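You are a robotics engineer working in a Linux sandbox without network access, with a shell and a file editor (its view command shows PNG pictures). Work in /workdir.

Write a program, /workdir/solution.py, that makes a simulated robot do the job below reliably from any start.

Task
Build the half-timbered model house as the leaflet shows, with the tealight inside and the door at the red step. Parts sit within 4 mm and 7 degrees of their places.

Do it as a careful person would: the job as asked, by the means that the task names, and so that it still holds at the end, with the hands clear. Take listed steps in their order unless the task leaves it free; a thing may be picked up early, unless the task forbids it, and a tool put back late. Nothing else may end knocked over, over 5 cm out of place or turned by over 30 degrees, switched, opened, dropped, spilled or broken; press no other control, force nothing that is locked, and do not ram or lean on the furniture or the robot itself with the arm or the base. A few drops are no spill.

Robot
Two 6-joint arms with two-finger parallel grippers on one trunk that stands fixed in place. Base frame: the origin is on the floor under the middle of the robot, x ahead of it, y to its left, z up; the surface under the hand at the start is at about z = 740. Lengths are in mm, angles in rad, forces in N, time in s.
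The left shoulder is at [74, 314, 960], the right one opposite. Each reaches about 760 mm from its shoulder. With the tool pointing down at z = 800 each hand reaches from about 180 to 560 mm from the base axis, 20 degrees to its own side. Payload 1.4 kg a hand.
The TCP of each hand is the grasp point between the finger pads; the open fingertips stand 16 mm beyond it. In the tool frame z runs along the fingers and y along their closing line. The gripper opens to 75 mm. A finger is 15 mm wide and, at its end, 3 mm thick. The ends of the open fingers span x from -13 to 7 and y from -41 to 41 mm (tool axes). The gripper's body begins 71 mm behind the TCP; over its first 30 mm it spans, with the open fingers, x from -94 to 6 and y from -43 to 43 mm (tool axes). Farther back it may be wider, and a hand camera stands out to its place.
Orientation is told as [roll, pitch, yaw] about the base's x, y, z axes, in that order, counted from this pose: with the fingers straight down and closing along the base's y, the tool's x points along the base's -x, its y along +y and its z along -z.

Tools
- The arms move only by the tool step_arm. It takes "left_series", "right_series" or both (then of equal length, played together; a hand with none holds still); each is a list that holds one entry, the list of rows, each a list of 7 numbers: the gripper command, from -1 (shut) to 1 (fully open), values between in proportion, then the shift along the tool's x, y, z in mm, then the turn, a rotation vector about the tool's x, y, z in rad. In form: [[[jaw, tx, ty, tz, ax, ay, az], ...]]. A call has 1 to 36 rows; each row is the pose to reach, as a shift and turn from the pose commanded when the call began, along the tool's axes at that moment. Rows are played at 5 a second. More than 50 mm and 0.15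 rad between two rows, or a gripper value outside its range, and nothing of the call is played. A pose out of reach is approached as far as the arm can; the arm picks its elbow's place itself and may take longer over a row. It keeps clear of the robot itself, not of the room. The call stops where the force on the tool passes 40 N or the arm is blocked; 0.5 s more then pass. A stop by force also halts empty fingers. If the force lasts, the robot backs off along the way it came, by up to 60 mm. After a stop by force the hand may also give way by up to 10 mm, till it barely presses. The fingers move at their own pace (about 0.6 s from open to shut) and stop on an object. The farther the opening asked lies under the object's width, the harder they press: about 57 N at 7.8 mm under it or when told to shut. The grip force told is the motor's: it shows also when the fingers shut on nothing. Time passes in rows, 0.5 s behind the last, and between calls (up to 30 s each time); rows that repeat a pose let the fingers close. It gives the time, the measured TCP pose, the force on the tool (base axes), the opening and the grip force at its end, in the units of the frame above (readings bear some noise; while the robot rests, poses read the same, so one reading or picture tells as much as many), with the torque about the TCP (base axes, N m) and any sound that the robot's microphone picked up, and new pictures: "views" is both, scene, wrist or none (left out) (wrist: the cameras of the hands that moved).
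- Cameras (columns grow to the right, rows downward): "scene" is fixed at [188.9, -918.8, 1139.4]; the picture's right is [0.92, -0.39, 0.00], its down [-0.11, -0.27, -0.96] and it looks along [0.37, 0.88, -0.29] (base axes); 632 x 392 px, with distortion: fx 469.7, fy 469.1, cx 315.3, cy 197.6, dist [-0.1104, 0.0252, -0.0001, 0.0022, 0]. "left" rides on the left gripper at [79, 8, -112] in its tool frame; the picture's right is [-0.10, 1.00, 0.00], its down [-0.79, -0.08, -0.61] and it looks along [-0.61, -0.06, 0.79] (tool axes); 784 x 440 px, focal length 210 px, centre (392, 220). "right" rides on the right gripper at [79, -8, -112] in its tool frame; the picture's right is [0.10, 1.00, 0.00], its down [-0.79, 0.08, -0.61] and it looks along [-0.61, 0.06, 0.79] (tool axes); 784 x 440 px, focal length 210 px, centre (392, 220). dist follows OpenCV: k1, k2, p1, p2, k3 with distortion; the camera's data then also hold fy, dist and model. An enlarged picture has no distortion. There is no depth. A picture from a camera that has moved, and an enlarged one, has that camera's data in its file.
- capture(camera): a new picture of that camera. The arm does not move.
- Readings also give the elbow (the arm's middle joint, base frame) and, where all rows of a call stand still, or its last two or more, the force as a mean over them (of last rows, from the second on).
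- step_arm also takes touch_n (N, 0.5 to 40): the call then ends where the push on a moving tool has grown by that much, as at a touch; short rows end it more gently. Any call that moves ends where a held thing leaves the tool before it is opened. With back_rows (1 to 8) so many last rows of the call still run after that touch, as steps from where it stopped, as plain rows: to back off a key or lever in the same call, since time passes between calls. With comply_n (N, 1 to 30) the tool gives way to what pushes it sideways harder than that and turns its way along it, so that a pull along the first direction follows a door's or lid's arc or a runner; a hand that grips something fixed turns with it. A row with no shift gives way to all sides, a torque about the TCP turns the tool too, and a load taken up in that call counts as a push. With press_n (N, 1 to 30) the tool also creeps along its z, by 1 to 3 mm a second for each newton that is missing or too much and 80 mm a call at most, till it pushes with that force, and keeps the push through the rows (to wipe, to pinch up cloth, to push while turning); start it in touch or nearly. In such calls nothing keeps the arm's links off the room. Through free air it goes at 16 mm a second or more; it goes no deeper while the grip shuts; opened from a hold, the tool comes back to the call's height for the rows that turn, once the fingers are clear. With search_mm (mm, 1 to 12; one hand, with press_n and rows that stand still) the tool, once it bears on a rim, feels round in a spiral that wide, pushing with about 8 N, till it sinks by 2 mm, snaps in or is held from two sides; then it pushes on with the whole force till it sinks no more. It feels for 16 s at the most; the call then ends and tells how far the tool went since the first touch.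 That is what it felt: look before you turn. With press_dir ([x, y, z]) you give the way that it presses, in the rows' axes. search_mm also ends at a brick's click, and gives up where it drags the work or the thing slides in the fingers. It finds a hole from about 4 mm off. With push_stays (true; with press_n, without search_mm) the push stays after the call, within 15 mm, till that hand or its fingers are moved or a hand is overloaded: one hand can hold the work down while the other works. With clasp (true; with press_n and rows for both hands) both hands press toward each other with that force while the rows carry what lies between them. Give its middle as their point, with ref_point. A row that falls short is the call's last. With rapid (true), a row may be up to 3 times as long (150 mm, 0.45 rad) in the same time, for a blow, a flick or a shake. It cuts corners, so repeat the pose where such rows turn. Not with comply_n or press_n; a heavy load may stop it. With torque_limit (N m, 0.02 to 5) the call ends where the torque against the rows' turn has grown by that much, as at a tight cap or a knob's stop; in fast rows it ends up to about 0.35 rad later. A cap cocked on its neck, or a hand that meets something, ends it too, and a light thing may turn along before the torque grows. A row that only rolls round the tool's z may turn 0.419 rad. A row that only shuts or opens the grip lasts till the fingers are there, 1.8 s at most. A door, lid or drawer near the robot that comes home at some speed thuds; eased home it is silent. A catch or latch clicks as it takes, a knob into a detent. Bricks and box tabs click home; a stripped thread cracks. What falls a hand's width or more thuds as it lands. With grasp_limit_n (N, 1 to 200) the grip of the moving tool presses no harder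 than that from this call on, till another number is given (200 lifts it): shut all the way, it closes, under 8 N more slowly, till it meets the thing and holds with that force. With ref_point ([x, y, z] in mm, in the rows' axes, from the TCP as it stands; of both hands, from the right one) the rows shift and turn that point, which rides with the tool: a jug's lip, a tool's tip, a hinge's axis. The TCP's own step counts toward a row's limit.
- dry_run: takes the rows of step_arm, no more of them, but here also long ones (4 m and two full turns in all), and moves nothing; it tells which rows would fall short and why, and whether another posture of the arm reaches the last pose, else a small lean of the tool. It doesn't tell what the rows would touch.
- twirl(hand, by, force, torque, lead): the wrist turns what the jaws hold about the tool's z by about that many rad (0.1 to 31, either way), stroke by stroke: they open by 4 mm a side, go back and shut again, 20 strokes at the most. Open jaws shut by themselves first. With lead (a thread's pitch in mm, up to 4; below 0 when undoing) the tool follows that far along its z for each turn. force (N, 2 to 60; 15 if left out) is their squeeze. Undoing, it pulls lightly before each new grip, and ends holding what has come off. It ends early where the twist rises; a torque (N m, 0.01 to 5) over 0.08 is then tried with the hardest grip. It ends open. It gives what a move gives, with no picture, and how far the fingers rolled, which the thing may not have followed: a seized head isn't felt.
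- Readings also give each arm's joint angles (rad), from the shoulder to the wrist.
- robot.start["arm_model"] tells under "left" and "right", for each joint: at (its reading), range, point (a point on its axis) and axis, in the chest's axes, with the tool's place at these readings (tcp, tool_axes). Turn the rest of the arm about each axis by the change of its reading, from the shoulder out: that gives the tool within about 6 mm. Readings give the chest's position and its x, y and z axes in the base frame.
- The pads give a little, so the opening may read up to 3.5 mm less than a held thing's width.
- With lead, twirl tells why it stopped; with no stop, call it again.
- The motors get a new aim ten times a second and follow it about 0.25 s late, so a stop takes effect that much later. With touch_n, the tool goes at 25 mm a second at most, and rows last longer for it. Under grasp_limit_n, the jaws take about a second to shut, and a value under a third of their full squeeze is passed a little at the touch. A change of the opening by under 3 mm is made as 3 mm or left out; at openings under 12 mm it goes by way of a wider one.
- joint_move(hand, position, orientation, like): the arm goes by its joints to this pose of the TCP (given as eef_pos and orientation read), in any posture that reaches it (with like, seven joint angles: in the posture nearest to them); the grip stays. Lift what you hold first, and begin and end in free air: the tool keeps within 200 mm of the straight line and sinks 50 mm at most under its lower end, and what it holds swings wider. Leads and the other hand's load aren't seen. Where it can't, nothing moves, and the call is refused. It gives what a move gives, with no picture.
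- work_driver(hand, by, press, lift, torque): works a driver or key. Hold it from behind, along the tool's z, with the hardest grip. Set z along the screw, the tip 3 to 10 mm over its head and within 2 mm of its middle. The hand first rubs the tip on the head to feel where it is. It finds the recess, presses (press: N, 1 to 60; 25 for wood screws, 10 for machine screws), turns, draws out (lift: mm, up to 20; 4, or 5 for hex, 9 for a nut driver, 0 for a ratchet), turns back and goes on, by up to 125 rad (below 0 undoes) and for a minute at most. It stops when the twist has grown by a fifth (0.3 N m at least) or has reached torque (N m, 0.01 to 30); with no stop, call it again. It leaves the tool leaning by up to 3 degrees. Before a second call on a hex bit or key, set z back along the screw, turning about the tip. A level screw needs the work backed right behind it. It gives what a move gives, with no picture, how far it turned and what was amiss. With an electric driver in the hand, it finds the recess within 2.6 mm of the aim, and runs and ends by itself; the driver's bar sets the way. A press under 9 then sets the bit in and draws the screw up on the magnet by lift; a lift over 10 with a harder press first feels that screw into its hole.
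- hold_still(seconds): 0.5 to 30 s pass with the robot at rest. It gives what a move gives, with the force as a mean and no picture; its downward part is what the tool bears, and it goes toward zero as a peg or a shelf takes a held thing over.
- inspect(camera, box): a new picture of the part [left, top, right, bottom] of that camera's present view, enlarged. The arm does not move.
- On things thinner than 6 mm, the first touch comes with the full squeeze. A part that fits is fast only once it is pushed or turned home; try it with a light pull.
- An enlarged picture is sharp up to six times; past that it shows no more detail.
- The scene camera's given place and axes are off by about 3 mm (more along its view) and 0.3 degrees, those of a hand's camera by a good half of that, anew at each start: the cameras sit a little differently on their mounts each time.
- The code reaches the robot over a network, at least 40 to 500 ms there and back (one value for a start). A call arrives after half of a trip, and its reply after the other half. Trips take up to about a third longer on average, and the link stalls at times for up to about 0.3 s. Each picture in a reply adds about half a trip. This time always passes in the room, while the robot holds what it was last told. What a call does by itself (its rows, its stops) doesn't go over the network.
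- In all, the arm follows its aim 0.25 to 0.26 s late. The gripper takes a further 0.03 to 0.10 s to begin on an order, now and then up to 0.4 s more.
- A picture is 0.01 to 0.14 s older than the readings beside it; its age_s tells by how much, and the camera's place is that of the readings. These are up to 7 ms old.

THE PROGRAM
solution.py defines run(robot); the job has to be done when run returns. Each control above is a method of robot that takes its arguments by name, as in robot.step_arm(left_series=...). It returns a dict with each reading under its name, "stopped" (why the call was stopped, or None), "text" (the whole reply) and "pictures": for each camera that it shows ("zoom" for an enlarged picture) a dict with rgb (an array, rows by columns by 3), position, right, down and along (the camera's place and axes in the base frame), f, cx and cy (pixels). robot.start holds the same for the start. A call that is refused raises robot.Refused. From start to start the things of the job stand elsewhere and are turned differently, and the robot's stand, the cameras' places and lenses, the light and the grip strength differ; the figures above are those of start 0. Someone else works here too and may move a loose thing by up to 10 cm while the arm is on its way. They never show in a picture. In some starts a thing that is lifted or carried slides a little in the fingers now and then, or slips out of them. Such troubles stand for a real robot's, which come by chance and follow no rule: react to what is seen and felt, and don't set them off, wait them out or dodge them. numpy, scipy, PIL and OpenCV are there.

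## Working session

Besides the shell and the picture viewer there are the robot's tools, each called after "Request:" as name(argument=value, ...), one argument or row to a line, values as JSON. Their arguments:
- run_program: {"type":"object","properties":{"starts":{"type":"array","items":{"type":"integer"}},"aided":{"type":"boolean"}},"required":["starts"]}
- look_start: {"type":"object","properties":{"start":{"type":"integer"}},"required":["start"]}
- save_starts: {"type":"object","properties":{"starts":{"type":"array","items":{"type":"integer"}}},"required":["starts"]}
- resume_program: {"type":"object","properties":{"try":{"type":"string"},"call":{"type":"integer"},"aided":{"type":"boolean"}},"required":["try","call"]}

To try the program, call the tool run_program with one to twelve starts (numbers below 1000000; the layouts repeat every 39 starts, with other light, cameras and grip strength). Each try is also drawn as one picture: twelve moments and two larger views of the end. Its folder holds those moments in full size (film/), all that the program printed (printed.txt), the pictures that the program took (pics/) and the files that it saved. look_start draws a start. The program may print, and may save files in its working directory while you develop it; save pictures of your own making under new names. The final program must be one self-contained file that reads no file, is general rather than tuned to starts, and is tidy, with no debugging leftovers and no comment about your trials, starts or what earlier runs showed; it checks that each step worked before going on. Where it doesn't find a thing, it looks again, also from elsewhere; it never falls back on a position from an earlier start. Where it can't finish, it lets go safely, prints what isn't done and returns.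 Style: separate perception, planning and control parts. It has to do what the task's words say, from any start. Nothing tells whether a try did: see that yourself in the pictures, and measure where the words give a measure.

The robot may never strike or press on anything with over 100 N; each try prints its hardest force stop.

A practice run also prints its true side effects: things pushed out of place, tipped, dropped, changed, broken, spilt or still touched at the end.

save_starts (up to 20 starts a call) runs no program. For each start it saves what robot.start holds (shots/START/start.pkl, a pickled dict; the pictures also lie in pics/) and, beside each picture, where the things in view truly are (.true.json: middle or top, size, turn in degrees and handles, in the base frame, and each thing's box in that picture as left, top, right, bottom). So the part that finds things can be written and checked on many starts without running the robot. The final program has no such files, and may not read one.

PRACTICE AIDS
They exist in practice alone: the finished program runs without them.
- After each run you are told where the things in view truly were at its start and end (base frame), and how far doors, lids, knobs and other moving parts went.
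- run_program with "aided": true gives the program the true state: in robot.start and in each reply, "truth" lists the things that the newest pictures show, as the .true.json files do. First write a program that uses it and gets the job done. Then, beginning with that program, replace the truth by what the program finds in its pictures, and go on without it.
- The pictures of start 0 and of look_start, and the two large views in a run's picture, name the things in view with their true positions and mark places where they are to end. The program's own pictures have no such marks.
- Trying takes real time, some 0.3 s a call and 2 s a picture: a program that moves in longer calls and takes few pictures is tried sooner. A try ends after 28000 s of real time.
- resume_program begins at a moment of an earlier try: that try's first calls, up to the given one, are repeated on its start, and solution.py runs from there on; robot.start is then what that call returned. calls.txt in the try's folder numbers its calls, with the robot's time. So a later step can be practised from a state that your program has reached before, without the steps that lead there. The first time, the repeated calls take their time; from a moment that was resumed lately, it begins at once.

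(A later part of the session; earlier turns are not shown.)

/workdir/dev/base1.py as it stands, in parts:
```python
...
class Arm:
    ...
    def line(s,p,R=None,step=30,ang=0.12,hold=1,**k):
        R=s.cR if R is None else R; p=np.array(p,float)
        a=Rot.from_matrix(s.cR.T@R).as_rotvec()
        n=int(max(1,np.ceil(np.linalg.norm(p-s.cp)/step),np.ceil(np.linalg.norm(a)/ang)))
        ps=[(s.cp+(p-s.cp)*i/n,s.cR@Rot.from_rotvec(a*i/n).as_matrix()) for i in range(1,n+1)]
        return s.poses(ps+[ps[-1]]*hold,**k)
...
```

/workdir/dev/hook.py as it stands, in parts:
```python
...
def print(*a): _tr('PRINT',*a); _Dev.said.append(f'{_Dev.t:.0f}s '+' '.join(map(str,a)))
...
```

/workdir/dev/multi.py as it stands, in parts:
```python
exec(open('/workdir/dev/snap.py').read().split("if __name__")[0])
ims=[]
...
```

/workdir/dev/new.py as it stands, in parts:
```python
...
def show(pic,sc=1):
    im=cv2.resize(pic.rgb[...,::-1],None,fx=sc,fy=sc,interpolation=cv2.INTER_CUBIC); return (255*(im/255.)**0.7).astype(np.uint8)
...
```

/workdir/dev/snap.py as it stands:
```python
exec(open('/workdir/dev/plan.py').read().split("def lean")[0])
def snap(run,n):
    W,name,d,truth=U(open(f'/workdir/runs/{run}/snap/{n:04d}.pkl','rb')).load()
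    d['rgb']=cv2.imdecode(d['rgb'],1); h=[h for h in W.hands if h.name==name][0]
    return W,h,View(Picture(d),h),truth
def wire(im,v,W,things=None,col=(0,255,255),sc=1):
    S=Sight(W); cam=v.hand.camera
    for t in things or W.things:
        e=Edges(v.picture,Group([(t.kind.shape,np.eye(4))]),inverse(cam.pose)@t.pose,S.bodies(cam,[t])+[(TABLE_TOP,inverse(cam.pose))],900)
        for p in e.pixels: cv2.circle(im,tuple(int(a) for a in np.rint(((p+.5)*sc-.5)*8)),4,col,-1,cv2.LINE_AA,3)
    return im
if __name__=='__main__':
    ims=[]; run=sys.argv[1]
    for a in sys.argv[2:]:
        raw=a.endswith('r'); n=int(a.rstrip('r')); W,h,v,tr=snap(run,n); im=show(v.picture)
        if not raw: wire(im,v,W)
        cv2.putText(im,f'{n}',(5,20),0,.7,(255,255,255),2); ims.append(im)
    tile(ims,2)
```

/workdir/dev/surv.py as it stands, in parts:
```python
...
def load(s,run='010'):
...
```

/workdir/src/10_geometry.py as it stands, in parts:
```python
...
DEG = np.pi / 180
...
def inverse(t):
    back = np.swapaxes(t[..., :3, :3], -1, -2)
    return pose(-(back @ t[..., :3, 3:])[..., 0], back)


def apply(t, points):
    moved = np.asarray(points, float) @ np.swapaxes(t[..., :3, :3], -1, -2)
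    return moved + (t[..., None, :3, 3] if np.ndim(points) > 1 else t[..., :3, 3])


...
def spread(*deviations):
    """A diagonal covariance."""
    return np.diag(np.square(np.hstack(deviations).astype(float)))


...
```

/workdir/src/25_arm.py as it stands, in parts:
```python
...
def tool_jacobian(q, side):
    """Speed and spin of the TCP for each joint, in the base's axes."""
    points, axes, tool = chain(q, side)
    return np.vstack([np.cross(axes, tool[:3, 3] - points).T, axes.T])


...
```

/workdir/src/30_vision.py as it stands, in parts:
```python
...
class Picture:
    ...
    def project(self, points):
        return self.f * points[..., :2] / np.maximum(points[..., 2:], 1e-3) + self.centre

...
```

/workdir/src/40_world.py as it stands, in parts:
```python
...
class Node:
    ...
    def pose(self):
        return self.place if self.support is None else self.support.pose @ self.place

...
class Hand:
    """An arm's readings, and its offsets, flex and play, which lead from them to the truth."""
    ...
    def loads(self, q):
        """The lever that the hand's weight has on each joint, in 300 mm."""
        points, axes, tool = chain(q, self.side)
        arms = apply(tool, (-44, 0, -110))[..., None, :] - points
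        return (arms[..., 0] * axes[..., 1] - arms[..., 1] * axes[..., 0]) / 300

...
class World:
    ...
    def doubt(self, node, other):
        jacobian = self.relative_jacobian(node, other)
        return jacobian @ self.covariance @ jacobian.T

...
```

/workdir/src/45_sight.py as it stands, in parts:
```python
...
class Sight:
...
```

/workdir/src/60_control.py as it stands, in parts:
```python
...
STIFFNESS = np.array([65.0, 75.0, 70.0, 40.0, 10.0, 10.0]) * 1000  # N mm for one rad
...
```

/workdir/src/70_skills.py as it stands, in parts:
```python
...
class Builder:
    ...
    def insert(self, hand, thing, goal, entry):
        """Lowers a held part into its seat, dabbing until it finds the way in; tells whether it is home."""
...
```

```bash
cd /workdir && sed -n 968,1040p runs/015_start22/trace.txt | grep -v wide | cut -c1-130
```

```text
 761.2 c404 TAKE roof half right (664,-212,745 y-81) cost 1.0 lean 30 slack 0 grip [0.0 -4.7 19.0] cpu 87
 768.8 c405   travel right 4 [640 -214 808] w 50.1
 768.8 c406   view right zoom 2.2
 768.8 c406     fit roof half q0.85 n922 [2.0 -1.3 1.4][0.1 -0.0 0.1] 
 771.4 c407   glide miss [1.0 1.2 1.7] w 50.1
 771.4 c408   view right zoom 1.8
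 771.4 c408     fit roof half q0.83 n870 [0.3 0.4 0.9][0.1 -0.0 0.0] 
 777.1 c410   settle miss [1.7 -0.8 3.4] [-0.1 -0.1 -0.1] sag [1.1 0.8 1.8]
 778.4 c411   jaw 0 -> 24.9 grip 56.9
 780.0 c412   glide miss [-2.3 -0.6 -4.4] w 24.9
 780.0 c412 SET roof half (416,-504,746 y-149) cost 0.1 REST
 783.4 c413   travel right 2 [411 -495 785] w 24.9
 783.4 c414   view right zoom 1.9
 783.4 c414     fit roof half q0.82 n881 [0.1 0.2 0.1][0.4 -0.2 0.2] 
 783.4 c414   work [1.0 -4.3 11.7][-0.7 -0.7 0.8] sd [1.68 1.40 1.05 0.26 0.28 0.34]
 786.8 c415   settle miss [-3.9 3.0 -3.0] [0.5 1.0 -0.0] sag [1.7 0.2 2.4]
 788.9 c416   press 6 [0.6 -2.3 0.8][-0.5 -0.4 0.4] F [0.1, 0.3, 2.9] w 24.9
 791.3 c418   jaw 44 -> 44.0 grip 0.0
 793.1 c419   glide miss [0.9 -0.4 1.8] w 44.0
 793.1 c419 DONE roof half [-0.4 -2.5 0.0][0.0 0.0 0.4]
 793.1 c419 TAKE roof half right (415,-502,746 y-149) cost 0.1 lean 10 slack 0 grip [0.0 -4.7 16.5] cpu 88
 795.8 c420   travel right 3 [419 -505 815] w 49.8
 795.8 c421   view right zoom 2.6
 795.8 c421     fit roof half q0.77 n916 [0.8 1.9 1.8][0.6 -0.0 -0.2] 
 798.5 c422   glide miss [1.0 0.6 2.7] w 49.8
 798.5 c423   view right zoom 2.2
 798.5 c423     fit roof half q0.75 n892 [-1.5 0.3 0.4][0.1 0.1 0.3] 
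 804.4 c425   settle miss [0.9 -0.4 1.3] [-0.2 0.2 -0.1] sag [1.1 0.5 1.7]
 805.8 c426   jaw 0 -> 25.2 grip 56.4
 807.4 c427   glide miss [-0.2 1.2 -5.3] w 25.2
 807.4 c427 SET roof half (292,-81,899 y-19) cost 0.2 
 812.7 c428   travel right 3 [278 -125 939] w 25.2
 812.7 c429   view right zoom 1.7
 812.7 c429     fit plinth q0.54 n173 [-0.7 -0.1 -0.8][-0.3 -0.2 0.2] 
 812.7 c429     fit roof half q0.73 n737 [0.0 0.6 0.3][-0.1 0.2 0.0] 
 812.7 c430   view left zoom 2.7
 812.7 c430     fit plinth q0.41 n354 [-0.1 0.5 -0.3][0.3 0.1 0.0] 
 812.7 c430     fit roof half q0.63 n217 [-0.4 -0.2 0.1][-0.3 -0.3 -0.0] 
 812.7 c430   work [1.7 -0.9 36.3][-1.0 -0.0 -0.7] sd [0.26 0.21 0.23 0.14 0.13 0.15]
 818.0 c431   settle miss [-1.3 -2.4 -2.6] [-0.7 0.7 -0.1] sag [1.4 1.0 2.3]
 818.0 c432   view right zoom 1.9
 818.0 c432     fit plinth q0.56 n113 [1.7 -0.9 -0.5][-0.3 -0.5 0.1] 
 818.0 c432     fit roof half q0.67 n834 [0.0 -0.0 0.1][0.0 0.1 -0.0] 
 818.0 c433   view left zoom 2.7
 818.0 c433     fit plinth q0.42 n356 [0.3 0.1 -0.8][0.4 0.2 0.1] 
 818.0 c433     fit roof half q0.53 n88 [-0.0 0.0 0.1][-0.6 -0.2 0.1] 
 818.0 c433   work [-1.2 -3.0 13.1][-0.9 0.3 -0.6] sd [0.19 0.16 0.17 0.10 0.10 0.13]
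 823.9 c434   press 12 [-2.2 -1.7 6.4][-0.7 0.7 -0.4] F [-0.5, -1.0, 0.5] w 25.2
 823.9 c435   view right zoom 1.9
 823.9 c435     fit plinth q0.58 n116 [-1.2 0.4 -0.1][-0.2 -0.0 0.4] 
 823.9 c435     fit roof half q0.67 n814 [0.0 -0.0 0.1][0.1 0.1 -0.0] 
 823.9 c436   view left zoom 2.7
 823.9 c436     fit plinth q0.41 n348 [-0.1 -0.1 -0.5][0.2 0.3 -0.6] 
 823.9 c436     fit roof half q0.52 n47 [0.0 0.2 0.6][-0.2 0.7 -0.3] 
 823.9 c436   work [-0.8 -1.7 7.1][-0.6 0.6 -0.7] sd [0.18 0.17 0.19 0.14 0.11 0.12]
 829.8 c437   press 12 [-1.9 -2.2 6.4][-0.7 0.6 0.0] F [-0.7, -2.4, -0.9] w 25.2
```

View /workdir/v/m.png

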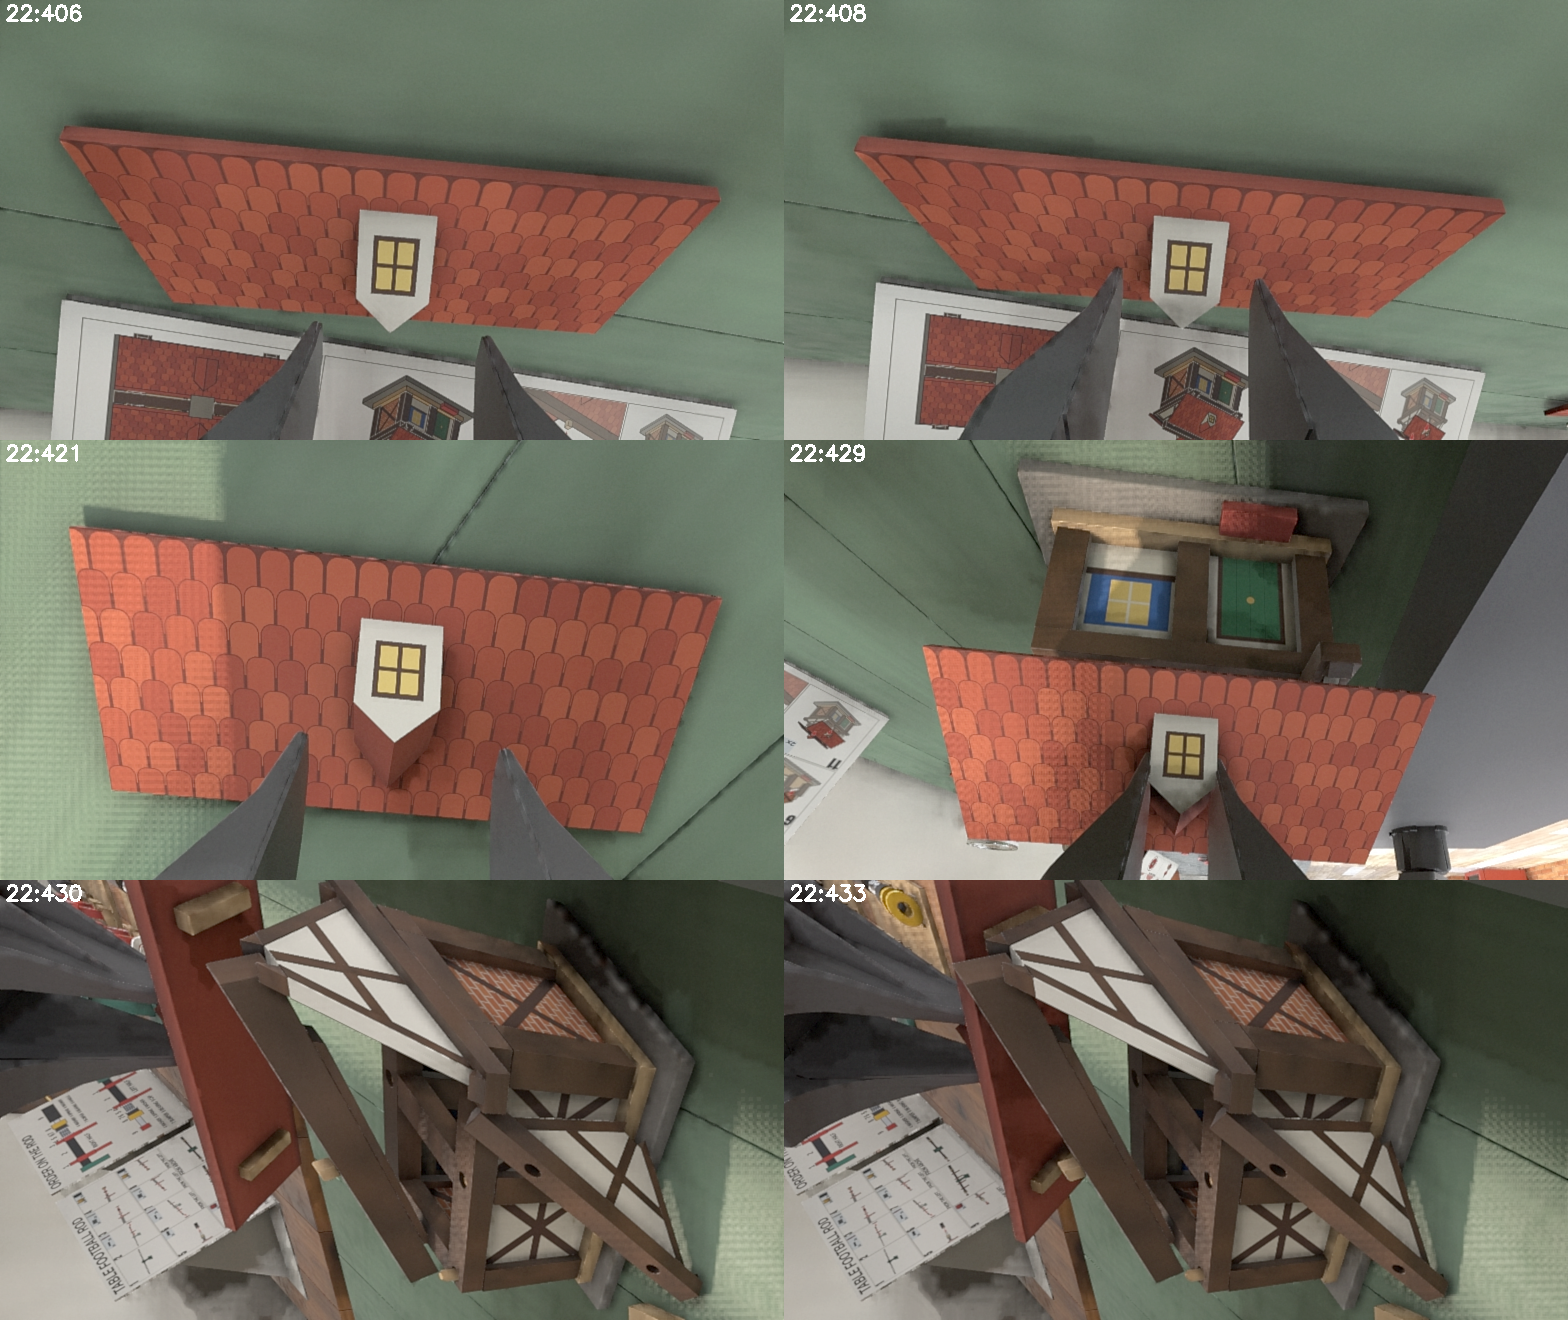

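```bash
cd /workdir && cat > /tmp/r1.py <<'E'
exec(open('/workdir/dev/snap.py').read().split("if __name__")[0])
def rect(run,n,kind,plane,u0,u1,v0,v1,sc=6,which=None):
    W,h,v,tr=snap(run,n); cam=h.camera
    ts=[t for t in W.things if t.kind.name==kind]
    t=ts[which] if which is not None else min(ts,key=lambda t:(t.support not in W.hands,np.linalg.norm(t.pose[:3,3]-cam.pose[:3,3])))
    fit=Sight(W).fit(v,t,W.doubt(t,cam)+spread([1]*3,[1*DEG]*3))
    U,V=np.meshgrid(np.arange(u0,u1,1/sc),np.arange(v1,v0,-1/sc))
    P=np.insert(np.stack([U,V],-1),plane[0],plane[1],-1)
    px=v.picture.project(apply(fit.place,P.reshape(-1,3))).reshape(U.shape+(2,))
    im=cv2.remap(show(v.picture),px.astype(np.float32),None,cv2.INTER_CUBIC)
    for u in range(int(np.ceil(u0/10))*10,int(u1),10): x=int((u-u0)*sc); cv2.line(im,(x,0),(x,im.shape[0]),(255,255,0) if u%50==0 else (160,160,0),1); cv2.putText(im,str(u),(x+1,12),0,.35,(255,255,255))
    for w in range(int(np.ceil(v0/10))*10,int(v1),10): y=int((v1-w)*sc); cv2.line(im,(0,y),(im.shape[1],y),(160,160,0),1); cv2.putText(im,str(w),(0,y-1),0,.35,(255,255,255))
    print(n,fit.quality,fit.count,inverse(fit.place)[:3,3].round())
    return im
if __name__=='__main__':
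    ims=[rect('015_start22',430,'roof half',(2,0),-110,110,-50,50),rect('015_start22',430,'roof half',(2,-5.5),-110,110,-50,50)]
    cv2.imwrite('/workdir/v/m.png',np.vstack(ims))
E
python3 /tmp/r1.py
```

```text
430 0.6296315378114877 216 [-267.  378. -213.]
430 0.6296315378114877 216 [-267.  378. -213.]
```

View /workdir/v/m.png

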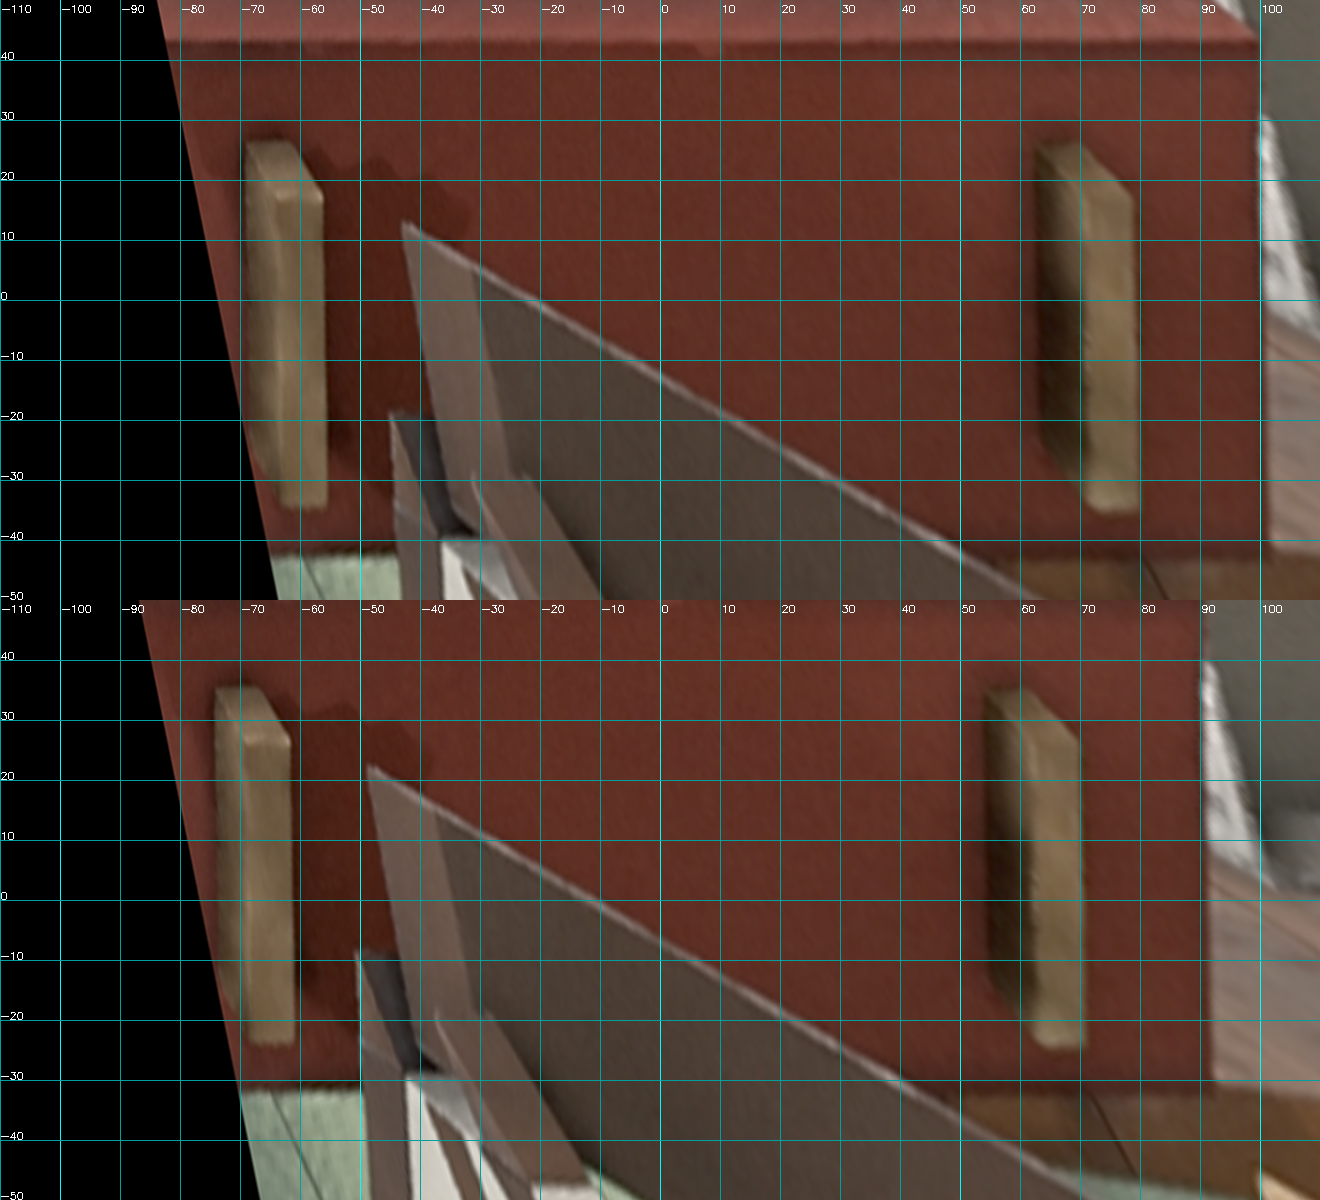

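```bash
cd /workdir && t() { cut -c1-120 runs/015_start$1/trace.txt; }; t 19 | awk '/SET plaster/{f=1} /DONE plaster/{if(f)exit} f' | grep -E "work|press|settle" | cut -c13-75; echo; t 18 | awk '/SET timber/{f=1} /DONE timber/{if(f)exit} f' | grep -E "work|press|settle" | cut -c13-75; echo;  t 18 | awk '/SET ridge/{f=1} f' | grep -E "work|press|settle" | cut -c13-62 | paste - - | tail -11
python3 - <<'E'
import pickle
C=pickle.load(open('/workdir/runs/015_start18/calls.pkl','rb'))
for c in C[445:]:
    if c['name']=='step_arm':
        T=c['reply'].get('truth') or []
        print(c['n'],' '.join(f"{t['name'].split()[-1][:2]}{t['centre']}y{t['yaw']:.0f}t{t['tilt']}".replace('.0','').replace(' ','') for t in T if t['name'].split()[-1] in('gable','beam','plinth')))
E
```

```text
  work [-0.3 -0.6 122.5][0.2 0.7 -0.5] sd [0.18 0.21 0.16 0.15 
  settle miss [-0.1 -0.7 0.4] [0.2 0.2 -0.1] sag [0.5 0.0 1.4]
  settle miss [-0.5 0.4 1.6] [0.3 0.1 0.0] sag [0.6 -0.0 1.1]
  work [-0.6 0.7 85.1][0.3 0.1 0.0] sd [0.15 0.16 0.14 0.11 0.1
  press 12 [-5.2 3.4 69.6][0.8 1.2 -0.2] F [-0.8, -0.3, -0.8] w
  press 8 [-3.8 1.9 45.3][0.3 0.8 -0.2] F [0.0, 0.6, 0.8] w 5.0
  press 8 [-3.1 1.4 23.0][0.2 0.7 -0.0] F [-1.3, 1.6, 0.4] w 5.
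  press 8 [-2.1 1.0 5.5][0.1 0.3 -0.1] F [-0.9, 0.5, 3.8] w 5.0
  press 8 [-2.5 0.7 4.2][0.0 0.4 -0.2] F [-0.7, 0.3, 6.7] w 5.0
  press 8 [-2.4 0.8 3.9][-0.2 0.4 -0.1] F [-1.6, 1.3, 6.3] w 5.
  work [-1.7 1.0 4.6][-0.2 0.3 -0.2] sd [0.23 0.16 0.18 0.11 0.
  press 12 [-1.7 1.6 73.1][0.4 0.8 -0.0] F [-0.3, 0.0, -0.8] w 
  press 8 [-3.6 2.9 48.6][0.4 0.7 -0.1] F [-1.5, 1.1, -0.7] w 5
  press 8 [-2.9 2.2 24.2][0.5 0.7 -0.2] F [0.1, -0.6, 0.3] w 5.
  press 8 [-1.8 0.9 5.2][0.2 0.3 -0.1] F [0.0, -0.3, 4.2] w 5.0
  press 8 [-1.9 0.7 4.7][-0.1 0.5 -0.2] F [-1.1, 0.7, 6.5] w 5.
  work [-1.8 1.0 4.7][-0.0 0.6 -0.1] sd [0.23 0.16 0.18 0.10 0.
  press 12 [-3.2 1.8 70.6][0.6 1.0 -0.0] F [0.7, -0.2, 0.9] w 5
  press 8 [-4.4 2.5 45.2][0.3 0.9 -0.2] F [-1.6, 1.1, -0.6] w 5
  press 8 [-3.1 1.0 20.5][0.1 0.6 -0.1] F [-1.6, 1.0, -0.5] w 5
  press 8 [-2.3 0.8 4.6][-0.2 0.4 -0.1] F [-1.9, 0.7, 6.1] w 5.
  press 8 [-2.0 1.0 4.5][0.0 0.4 -0.0] F [-1.8, 0.8, 6.0] w 5.0
  work [-1.7 1.2 4.3][0.1 0.4 -0.0] sd [0.23 0.16 0.19 0.10 0.1
  press 12 [1.0 -0.9 78.4][-0.3 0.1 -0.2] F [-0.2, 1.7, 2.0] w 
  work [0.3 -1.4 78.1][-0.4 0.2 -0.2] sd [0.19 0.15 0.15 0.09 0
  press 12 [-4.6 5.2 70.1][0.9 1.2 -0.0] F [-0.2, 0.5, 0.9] w 5
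  press 8 [-4.5 2.5 45.8][0.1 0.9 -0.4] F [-1.1, 1.5, -0.3] w 5
  press 8 [-3.6 1.0 22.7][0.1 0.7 -0.1] F [-0.3, -0.2, -0.9] w 
  press 8 [-2.7 0.4 5.0][-0.0 0.3 -0.0] F [-1.2, 1.0, 4.3] w 5.
  press 8 [-2.8 0.4 4.2][-0.0 0.4 -0.0] F [-1.0, -0.2, 5.7] w 5
  work [-1.7 1.1 4.6][0.0 0.4 -0.0] sd [0.23 0.15 0.18 0.09 0.1
  press 12 [-0.4 -2.7 78.2][-0.2 0.1 -0.5] F [-0.7, 1.2, 2.0] w
  work [-0.3 -2.4 78.3][-0.3 -0.0 -0.5] sd [0.18 0.14 0.14 0.08
  press 12 [-4.6 2.2 72.3][0.5 0.9 -0.3] F [-0.8, 0.3, 0.7] w 5
  press 8 [-4.3 2.7 47.5][0.3 0.8 -0.2] F [-1.5, 1.1, -0.1] w 5
  press 8 [-3.4 1.3 24.7][0.2 0.6 -0.2] F [-0.2, 0.9, 0.1] w 5.
  press 8 [-2.5 0.3 5.4][0.2 0.4 0.1] F [-1.2, 0.8, 3.8] w 5.0
  press 8 [-2.2 0.6 4.5][-0.2 0.4 -0.0] F [0.3, 0.0, 7.3] w 5.0
  work [-1.7 1.1 4.6][-0.1 0.4 0.0] sd [0.23 0.14 0.17 0.09 0.1
  press 12 [-1.9 3.1 72.2][0.5 0.7 -0.1] F [-0.2, -0.1, -0.6] w
  press 8 [-4.3 2.8 48.1][0.5 0.8 -0.2] F [-0.1, 0.9, 1.0] w 5.
  press 8 [-3.0 2.1 24.2][0.1 0.7 -0.0] F [-0.9, 0.6, 0.4] w 5.
  press 8 [-2.2 0.4 5.4][0.1 0.4 -0.1] F [-1.0, 1.3, 3.4] w 5.0
  press 8 [-2.4 0.6 4.4][-0.0 0.2 -0.1] F [-1.3, 1.4, 6.6] w 5.
  press 8 [-2.5 0.5 4.1][-0.0 0.5 -0.2] F [-0.7, 0.4, 6.3] w 5.
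  work [-1.7 1.0 4.1][-0.1 0.5 -0.1] sd [0.23 0.14 0.17 0.09 0.
  press 12 [1.3 -0.7 78.6][-0.1 0.1 -0.2] F [1.1, -0.2, 2.8] w 
  work [0.5 -1.3 78.1][-0.1 0.1 -0.2] sd [0.19 0.13 0.13 0.08 0
  press 12 [-2.3 2.9 71.3][0.7 1.0 -0.2] F [0.8, -0.6, -0.8] w 
  press 8 [-3.6 2.6 45.9][0.4 0.9 -0.0] F [-1.4, 1.2, 0.6] w 5.
  press 8 [-3.0 1.0 23.1][0.2 0.6 0.0] F [0.3, -0.5, 0.6] w 5.0
  press 8 [-1.7 0.3 1.8][-0.1 0.3 -0.2] F [0.0, 1.1, 1.1] w 5.0
  press 8 [-1.5 0.7 0.2][-0.1 0.4 -0.0] F [-1.1, 0.5, 4.1] w 5.

  work [3.9 -4.1 38.3][-0.8 -0.5 -0.8] sd [0.21 0.15 0.13 0.11 
  settle miss [-4.5 1.6 -3.3] [0.5 1.0 -0.1] sag [1.2 0.5 1.6]
  work [-2.8 -3.5 28.9][-1.0 0.4 0.0] sd [0.17 0.13 0.12 0.08 0
  press 12 [-1.0 -3.8 16.1][-1.3 0.3 -0.4] F [-1.0, 1.8, -0.9] 
  press 8 [-0.2 -1.1 6.1][-0.1 -0.1 -0.3] F [-2.1, 1.0, 7.4] w 
  press 8 [-1.5 -1.2 5.3][-0.1 -0.0 -0.2] F [-2.2, 0.1, 6.9] w 
  work [-1.0 0.7 7.6][6.5 -0.1 -0.2] sd [0.16 0.14 0.13 0.11 0.
  press 12 [-0.9 -3.5 16.6][-1.2 0.2 -0.2] F [0.2, -1.1, -0.6] 
  press 8 [-1.4 -2.1 5.4][-0.2 -0.1 -0.1] F [-3.2, 0.5, 5.9] w 
  press 8 [-1.6 -2.0 5.5][-0.2 -0.1 -0.2] F [-0.6, -0.2, 6.8] w
  work [-0.5 -0.2 6.9][7.4 -0.1 -0.2] sd [0.16 0.15 0.14 0.11 0
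  press 12 [-1.0 -3.4 18.0][-1.3 0.5 -0.2] F [-4.8, 1.5, -1.4] 
  press 8 [-1.0 -1.8 6.6][0.1 0.0 -0.1] F [-5.7, 2.5, 4.4] w 18
  press 8 [-1.2 -1.8 6.5][0.0 0.1 -0.2] F [-2.5, 0.7, 6.0] w 18
  work [-1.3 0.3 7.2][6.7 0.1 -0.2] sd [0.16 0.15 0.14 0.11 0.0
  press 12 [-1.1 -3.0 17.0][-1.1 0.4 -0.2] F [1.7, -1.6, -0.1] 
  press 8 [-1.2 -0.9 0.2][-0.4 0.2 -0.3] F [2.0, -1.4, 4.9] w 1

  work [0.2 -0.1 10.1][0.3 0.4 0.1] sd [0.24 0.18 	  press 12 [-0.1 0.5 10.2][0.3 0.2 -0.2] F [-1.4, 
  work [-0.2 0.3 11.0][0.3 0.5 0.1] sd [0.24 0.18 	  press 12 [-2.1 0.6 11.1][0.3 0.4 -0.2] F [-1.7, 
  work [-0.7 -0.6 11.2][0.1 0.9 -0.3] sd [0.24 0.1	  press 12 [-1.1 0.5 11.3][0.3 0.2 -0.4] F [-3.3, 
  work [-1.1 0.2 11.8][0.2 1.2 -0.3] sd [0.24 0.17	  press 12 [0.7 1.2 11.8][0.6 0.0 -0.2] F [-0.3, 0
  work [0.3 0.9 12.0][0.5 1.4 -0.1] sd [0.25 0.17 	  press 12 [-0.1 1.6 12.5][1.0 -0.1 -0.4] F [-1.4,
  work [1.0 0.5 13.3][0.9 1.5 -0.5] sd [0.25 0.16 	  press 12 [1.4 0.7 13.1][1.0 -0.1 -0.1] F [-1.1, 
  work [1.7 0.3 13.2][1.1 2.0 -0.2] sd [0.26 0.17 	  press 12 [1.5 0.1 13.9][1.2 -0.0 -0.5] F [-0.6, 
  work [-0.1 0.2 16.7][1.2 3.9 -0.3] sd [0.42 0.16	  press 12 [1.5 0.9 16.8][1.3 -0.2 -0.0] F [1.2, 1
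  work [-0.3 1.1 14.7][1.2 3.2 0.3] sd [0.43 0.17 	  press 12 [1.4 -0.5 13.8][1.1 -0.5 -0.4] F [1.9, 
  work [2.5 -0.7 10.1][0.9 2.9 -0.1] sd [0.60 0.18	  press 12 [-0.4 0.6 12.1][0.7 -0.0 0.0] F [1.3, -
  work [-0.4 0.3 11.2][0.6 1.1 0.0] sd [0.49 0.18 	  press 12 [0.0 0.8 11.4][0.7 0.2 0.4] F [-1.7, 0.
446 pl[446,95,754]y-90t0 ga[446,21,894]y91t0
449 pl[446,95,754]y-90t0 ga[446,21,894]y90t0
452 pl[446,95,754]y-90t0 ga[447,21,894]y90t0
455 pl[446,95,754]y-90t0 ga[447,21,894]y90t0
458 pl[446,95,754]y-90t0 ga[447,21,894]y90t0
461 pl[446,95,754]y-90t0 ga[447,21,894]y90t0
464 pl[446,95,754]y-90t0 ga[447,21,894]y90t0
467 pl[446,95,754]y-90t0 ga[447,21,894]y90t0
470 pl[446,95,754]y-90t0 ga[447,21,894]y90t0
473 pl[446,95,754]y-90t0 ga[447,21,894]y90t0
476 pl[446,95,754]y-90t0 ga[447,21,894]y90t0
479 pl[446,95,754]y-90t0 ga[447,21,894]y90t0
482 pl[446,95,754]y-90t0 ga[447,20,894]y90t1
485 pl[446,95,754]y-90t0 ga[447,21,894]y90t0
488 pl[446,95,754]y-90t0 ga[447,21,894]y90t0
491 pl[446,95,754]y-90t0 ga[447,21,894]y90t0
```

```bash
cd /workdir && cat dev/new.py dev/plan.py | head -60; cat > /tmp/s1.py <<'E'
exec(open('/workdir/dev/plan.py').read().split("def lean")[0])
import re
rows=[]
for run in sorted(glob.glob('/workdir/runs/015_*')):
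    C=pickle.load(open(run+'/calls.pkl','rb')); held={}; cur=None; kindat={}
    for l in open(run+'/trace.txt'):
        m=re.match(r'\s*[\d.]+ c(\d+)\s*(.*)',l)
        if not m: continue
        n=int(m[1])
        if m[2].startswith('SET '): cur=m[2][4:9]
        if m[2].startswith(('TAKE','SLIDE')): cur=None
        if m[2].startswith('settle'): kindat[n]=cur
    for c in C:
        if c['n'] in kindat and 'command' in c:
            side=1 if c['side']=='right' else -1
            rows.append((run[-2:],side,kindat[c['n']],c['command'],c['read']))
print(len(rows))
h=Hand('right',None)
import collections
for key in sorted({(r[0],r[1]) for r in rows}):
    R=[r for r in rows if (r[0],r[1])==key and r[2] is None]
    if len(R)>4:
        E=np.array([r[4]-r[3] for r in R])*1000; print(key,len(R),'mean',E.mean(0).round(1),'sd',E.std(0).round(1))
for k in sorted({str(r[2]) for r in rows}):
    R=[r for r in rows if str(r[2])==k]
    E=np.array([r[4]-r[3] for r in R]); Wt=np.array([tool_jacobian(r[4],r[1])[2]*-1/STIFFNESS for r in R])
    print(k,len(R),'mean',(E.mean(0)*1000).round(1),'sd',(E.std(0)*1000).round(1),'weight by joint',((E*Wt).sum(0)/(Wt*Wt).sum(0))[1:4].round(2))
R=[r for r in rows if r[2] is None]
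E=np.array([r[4]-r[3] for r in R])*1000
for j in range(6):
    L=np.array([Hand('right' if r[1]>0 else 'left',None).loads(r[4])[j] for r in R]); A=np.c_[np.ones(len(L)),L]; x=np.linalg.lstsq(A,E[:,j],rcond=None)[0]; print(j,'lever',L.mean().round(2),L.std().round(2),x.round(1),(E[:,j]-A@x).std().round(1))
E
python3 /tmp/s1.py
```

```text
import os; os.environ['OPENBLAS_NUM_THREADS']='1'
import sys,pickle,glob,time,json
import numpy as np; np.set_printoptions(suppress=True,linewidth=180,precision=2)
for f in sorted(glob.glob('/workdir/src/*.py')): exec(compile(open(f).read(),f,'exec'))
def show(pic,sc=1):
    im=cv2.resize(pic.rgb[...,::-1],None,fx=sc,fy=sc,interpolation=cv2.INTER_CUBIC); return (255*(im/255.)**0.7).astype(np.uint8)
def draw(im,e,sc=1):
    if e is None: return im
    for p,k in zip(e.pixels,getattr(e,'match',np.ones(len(e.pixels)))):
        cv2.circle(im,tuple(int(v) for v in np.rint(((p+.5)*sc-.5)*8)),5,(0,255,0) if k>.5 else (255,0,255),-1,cv2.LINE_AA,3)
    return im
def tile(ims,cols,out='v/m.png',sc=1):
    h=max(i.shape[0] for i in ims); w=max(i.shape[1] for i in ims)
    M=np.zeros((-(-len(ims)//cols)*h,cols*w,3),np.uint8)
    for k,i in enumerate(ims): M[k//cols*h:k//cols*h+i.shape[0],k%cols*w:k%cols*w+i.shape[1]]=i
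    cv2.imwrite('/workdir/'+out,M if sc==1 else cv2.resize(M,None,fx=sc,fy=sc,interpolation=cv2.INTER_AREA))
cv2.setNumThreads(1)
exec(open('/workdir/dev/surv.py').read().split("if __name__")[0])
KINDS={k.name:k for k in globals().values() if isinstance(k,Kind)}
class P(pickle.Pickler):
    def persistent_id(s,o): return o.name if isinstance(o,Kind) else None
class U(pickle.Unpickler):
    def persistent_load(s,n): return globals()[n[1:]] if n[0]=='#' else KINDS[n]
def world(s):
    f=f'/workdir/cache/w{s}.pkl'
    if not os.path.exists(f):
        W,V=load(s); S,out=survey(W,V); G=Ground(S,V); G.outlooks=None; P(open(f,'wb')).dump((W,G))
    return U(open(f,'rb')).load()
def lean(T): return np.arccos(-T[2,2])/DEG
def dry(s,verbose=True):
    W,G=world(s); PL=Planner(W,G); plinth=W.things[0]; t0=time.time()
    for h in W.hands: PL.waiting[h]=np.array([-.8,0,1.4,1.4,1.57,0])
    sl=None if os.environ.get("NOSLIDE") else plan_slide(PL,plinth,LEAFLET); p0=plinth.pose
    if sl: plinth.place=sl.path[-1]
    f=lambda p:'(%d,%d,%d)'%(p[0,3],p[1,3],yaw_of(p)/DEG)
    txt=f'{s}: {f(p0)}->{f(plinth.pose)} {time.time()-t0:.1f}s |'; 
    for h in W.hands:
        q=waiting_joints(PL.room(h),plinth.pose); PL.waiting[h]=q; W.take_readings(h,q,75)
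        if verbose: print(q,h.pose[:3,3],h.camera.pose[:3,3])
    bad=0
    for step in LEAFLET:
        for kind in dict.fromkeys(k for k,_ in step):
            goals=[Goal(plinth,pl,kind.depth,True) for k,pl in step if k is kind]
            for tries in range(3*len(goals)):
                things=[t for t in W.things if t.kind is kind and not t.built]
                if not things or not goals: break
                t1=time.time(); thing,goal,tr=PL.next_transfer(things,goals)
                if tr is None:
                    txt+=f' **{kind.name} {[f(t.pose) for t in things]}**'; bad+=1
                    for t,g in zip(things,goals): t.support,t.place,t.built=plinth,g.place,True
                    break
                tk,st=tr.taking,tr.setting; h=tk.hand
                a=joints_for(shifted(thing.pose@tk.station,tk.approach.corners[-1]),h.side)
                r1,d1=PL.room(h).route(h.joints,a,cover_of(hand_bodies(tk.approach.opening)))
                b=joints_for(shifted(thing.pose@tk.station,tk.lift.corners[-1]),h.side); c=joints_for(shifted(st.goal.pose@tk.grip,st.entry.corners[-1]),h.side)
                r2,d2=PL.room(h,[thing]).route(b,c,cover_of(hand_bodies(tk.width)+[(kind.hull,inverse(tk.grip))]))
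                slack=gap(tk.grip,tk.station)[1]/DEG
                if verbose: print(f'{kind.name:14s}{h.name:6s}{f(thing.pose):18s}-> {f(st.goal.pose):18s} cost {tk.cost:.1f}+{st.cost:.1f} lean {lean(thing.pose@tk.station):.0f}/{lean(st.goal.pose@tk.grip):.0f} slack {slack:.0f} routes {len(r1)},{len(r2)} dip {d1:.0f},{d2:.0f} {time.time()-t1:.1f}s', '' if st.goal.final else 'REST')
                txt+=f" {kind.name[:2]}{'' if st.goal.final else '>'}{h.name[0].upper()}{tr.cost:.0f}"+(f'~{slack:.0f}' if slack>1 else '')+(f'!{max(d1,d2):.0f}' if max(d1,d2)>3 else '')
                thing.support,thing.place=st.goal.support,st.goal.place
137
('18', -1) 17 mean [ 1.7  3.6 -2.   1.8  1.2  0.7] sd [2.  2.3 6.3 3.5 1.1 2.3]
('19', -1) 10 mean [ 0.6  2.2  0.3  1.1  0.7 -0.1] sd [1.  3.5 4.7 2.5 1.6 2.1]
('22', -1) 12 mean [-0.2  3.5 -0.5  2.2 -0.5 -1.2] sd [1.2 2.  4.5 3.  1.8 1.8]
('22', 1) 8 mean [0.1 0.3 1.  0.5 1.5 0.3] sd [0.9 1.8 3.  2.5 1.9 0.8]
('23', -1) 8 mean [0.7 3.2 0.7 1.9 1.2 0.1] sd [1.5 1.8 2.7 2.4 2.3 1.3]
None 68 mean [ 0.6  2.8 -1.1  1.9  1.  -0.1] sd [1.8 4.  6.7 3.5 2.2 2.6] weight by joint [ 0.51 -0.45  1.09]
brick 8 mean [-0.3  3.8 -2.2  3.5  0.8  0.1] sd [ 1.9  1.4 10.6  4.9  1.6  1.5] weight by joint [ 0.69 -0.48  3.34]
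corne 18 mean [ 0.8  4.5  0.8  1.1  2.9 -0.3] sd [1.3 3.6 6.7 4.  1.7 2.4] weight by joint [0.8  0.23 1.38]
door  4 mean [0.1 3.8 2.1 0.4 1.  0.8] sd [2.2 1.8 2.5 2.2 2.3 2.5] weight by joint [0.72 0.51 1.01]
gable 4 mean [-0.1  2.6  7.4 -0.8  0.4 -0.7] sd [1.4 1.8 0.8 2.2 2.3 1.5] weight by joint [0.53 1.77 0.68]
plast 12 mean [ 0.1  3.8 -1.4  3.2  0.9 -0.4] sd [1.9 3.3 3.9 2.4 2.3 2.2] weight by joint [ 0.68 -0.32  3.12]
ridge 2 mean [ 2.1  1.5  8.8 -0.2  1.8 -0.5] sd [0.6 0.5 2.9 3.8 5.7 0.7] weight by joint [ 0.31  2.21 -0.89]
roof  2 mean [-1.4  6.3  5.8  6.3  0.9 -0.9] sd [0.8 1.9 0.9 0.  1.5 0.9] weight by joint [1.45 1.41 3.25]
teali 5 mean [0.3 3.8 1.4 2.7 3.  0.8] sd [0.6 2.9 2.2 2.5 2.7 2.6] weight by joint [0.78 0.34 1.13]
timbe 2 mean [ 1.8  4.6  8.   0.5 -1.2  0.1] sd [2.4 0.4 0.2 6.7 1.  1.3] weight by joint [0.9  2.26 6.42]
wall  8 mean [-0.5  5.7  0.8 -0.6  0.9 -0.3] sd [1.1 3.2 4.4 3.3 1.5 1.5] weight by joint [ 0.99  0.28 -4.97]
windo 4 mean [ 1.2  3.1  1.8  2.2 -1.   1. ] sd [1.8 2.  4.4 1.8 2.9 1.3] weight by joint [0.68 0.44 3.04]
0 lever 0.0 0.0 [0.6 0. ] 1.8
1 lever 1.39 0.28 [0.5 1.7] 4.0
2 lever 0.82 0.13 [ 14.9 -19.5] 6.2
3 lever 0.07 0.09 [ 1.2 11.2] 3.3
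4 lever 0.01 0.04 [1.  2.6] 2.2
5 lever 0.0 0.0 [-0.1 -0. ] 2.6/tmp/s1.py:27: RuntimeWarning: invalid value encountered in divide
  print(k,len(R),'mean',(E.mean(0)*1000).round(1),'sd',(E.std(0)*1000).round(1),'weight by joint',((E*Wt).sum(0)/(Wt*Wt).sum(0))[1:4].round(2))
```

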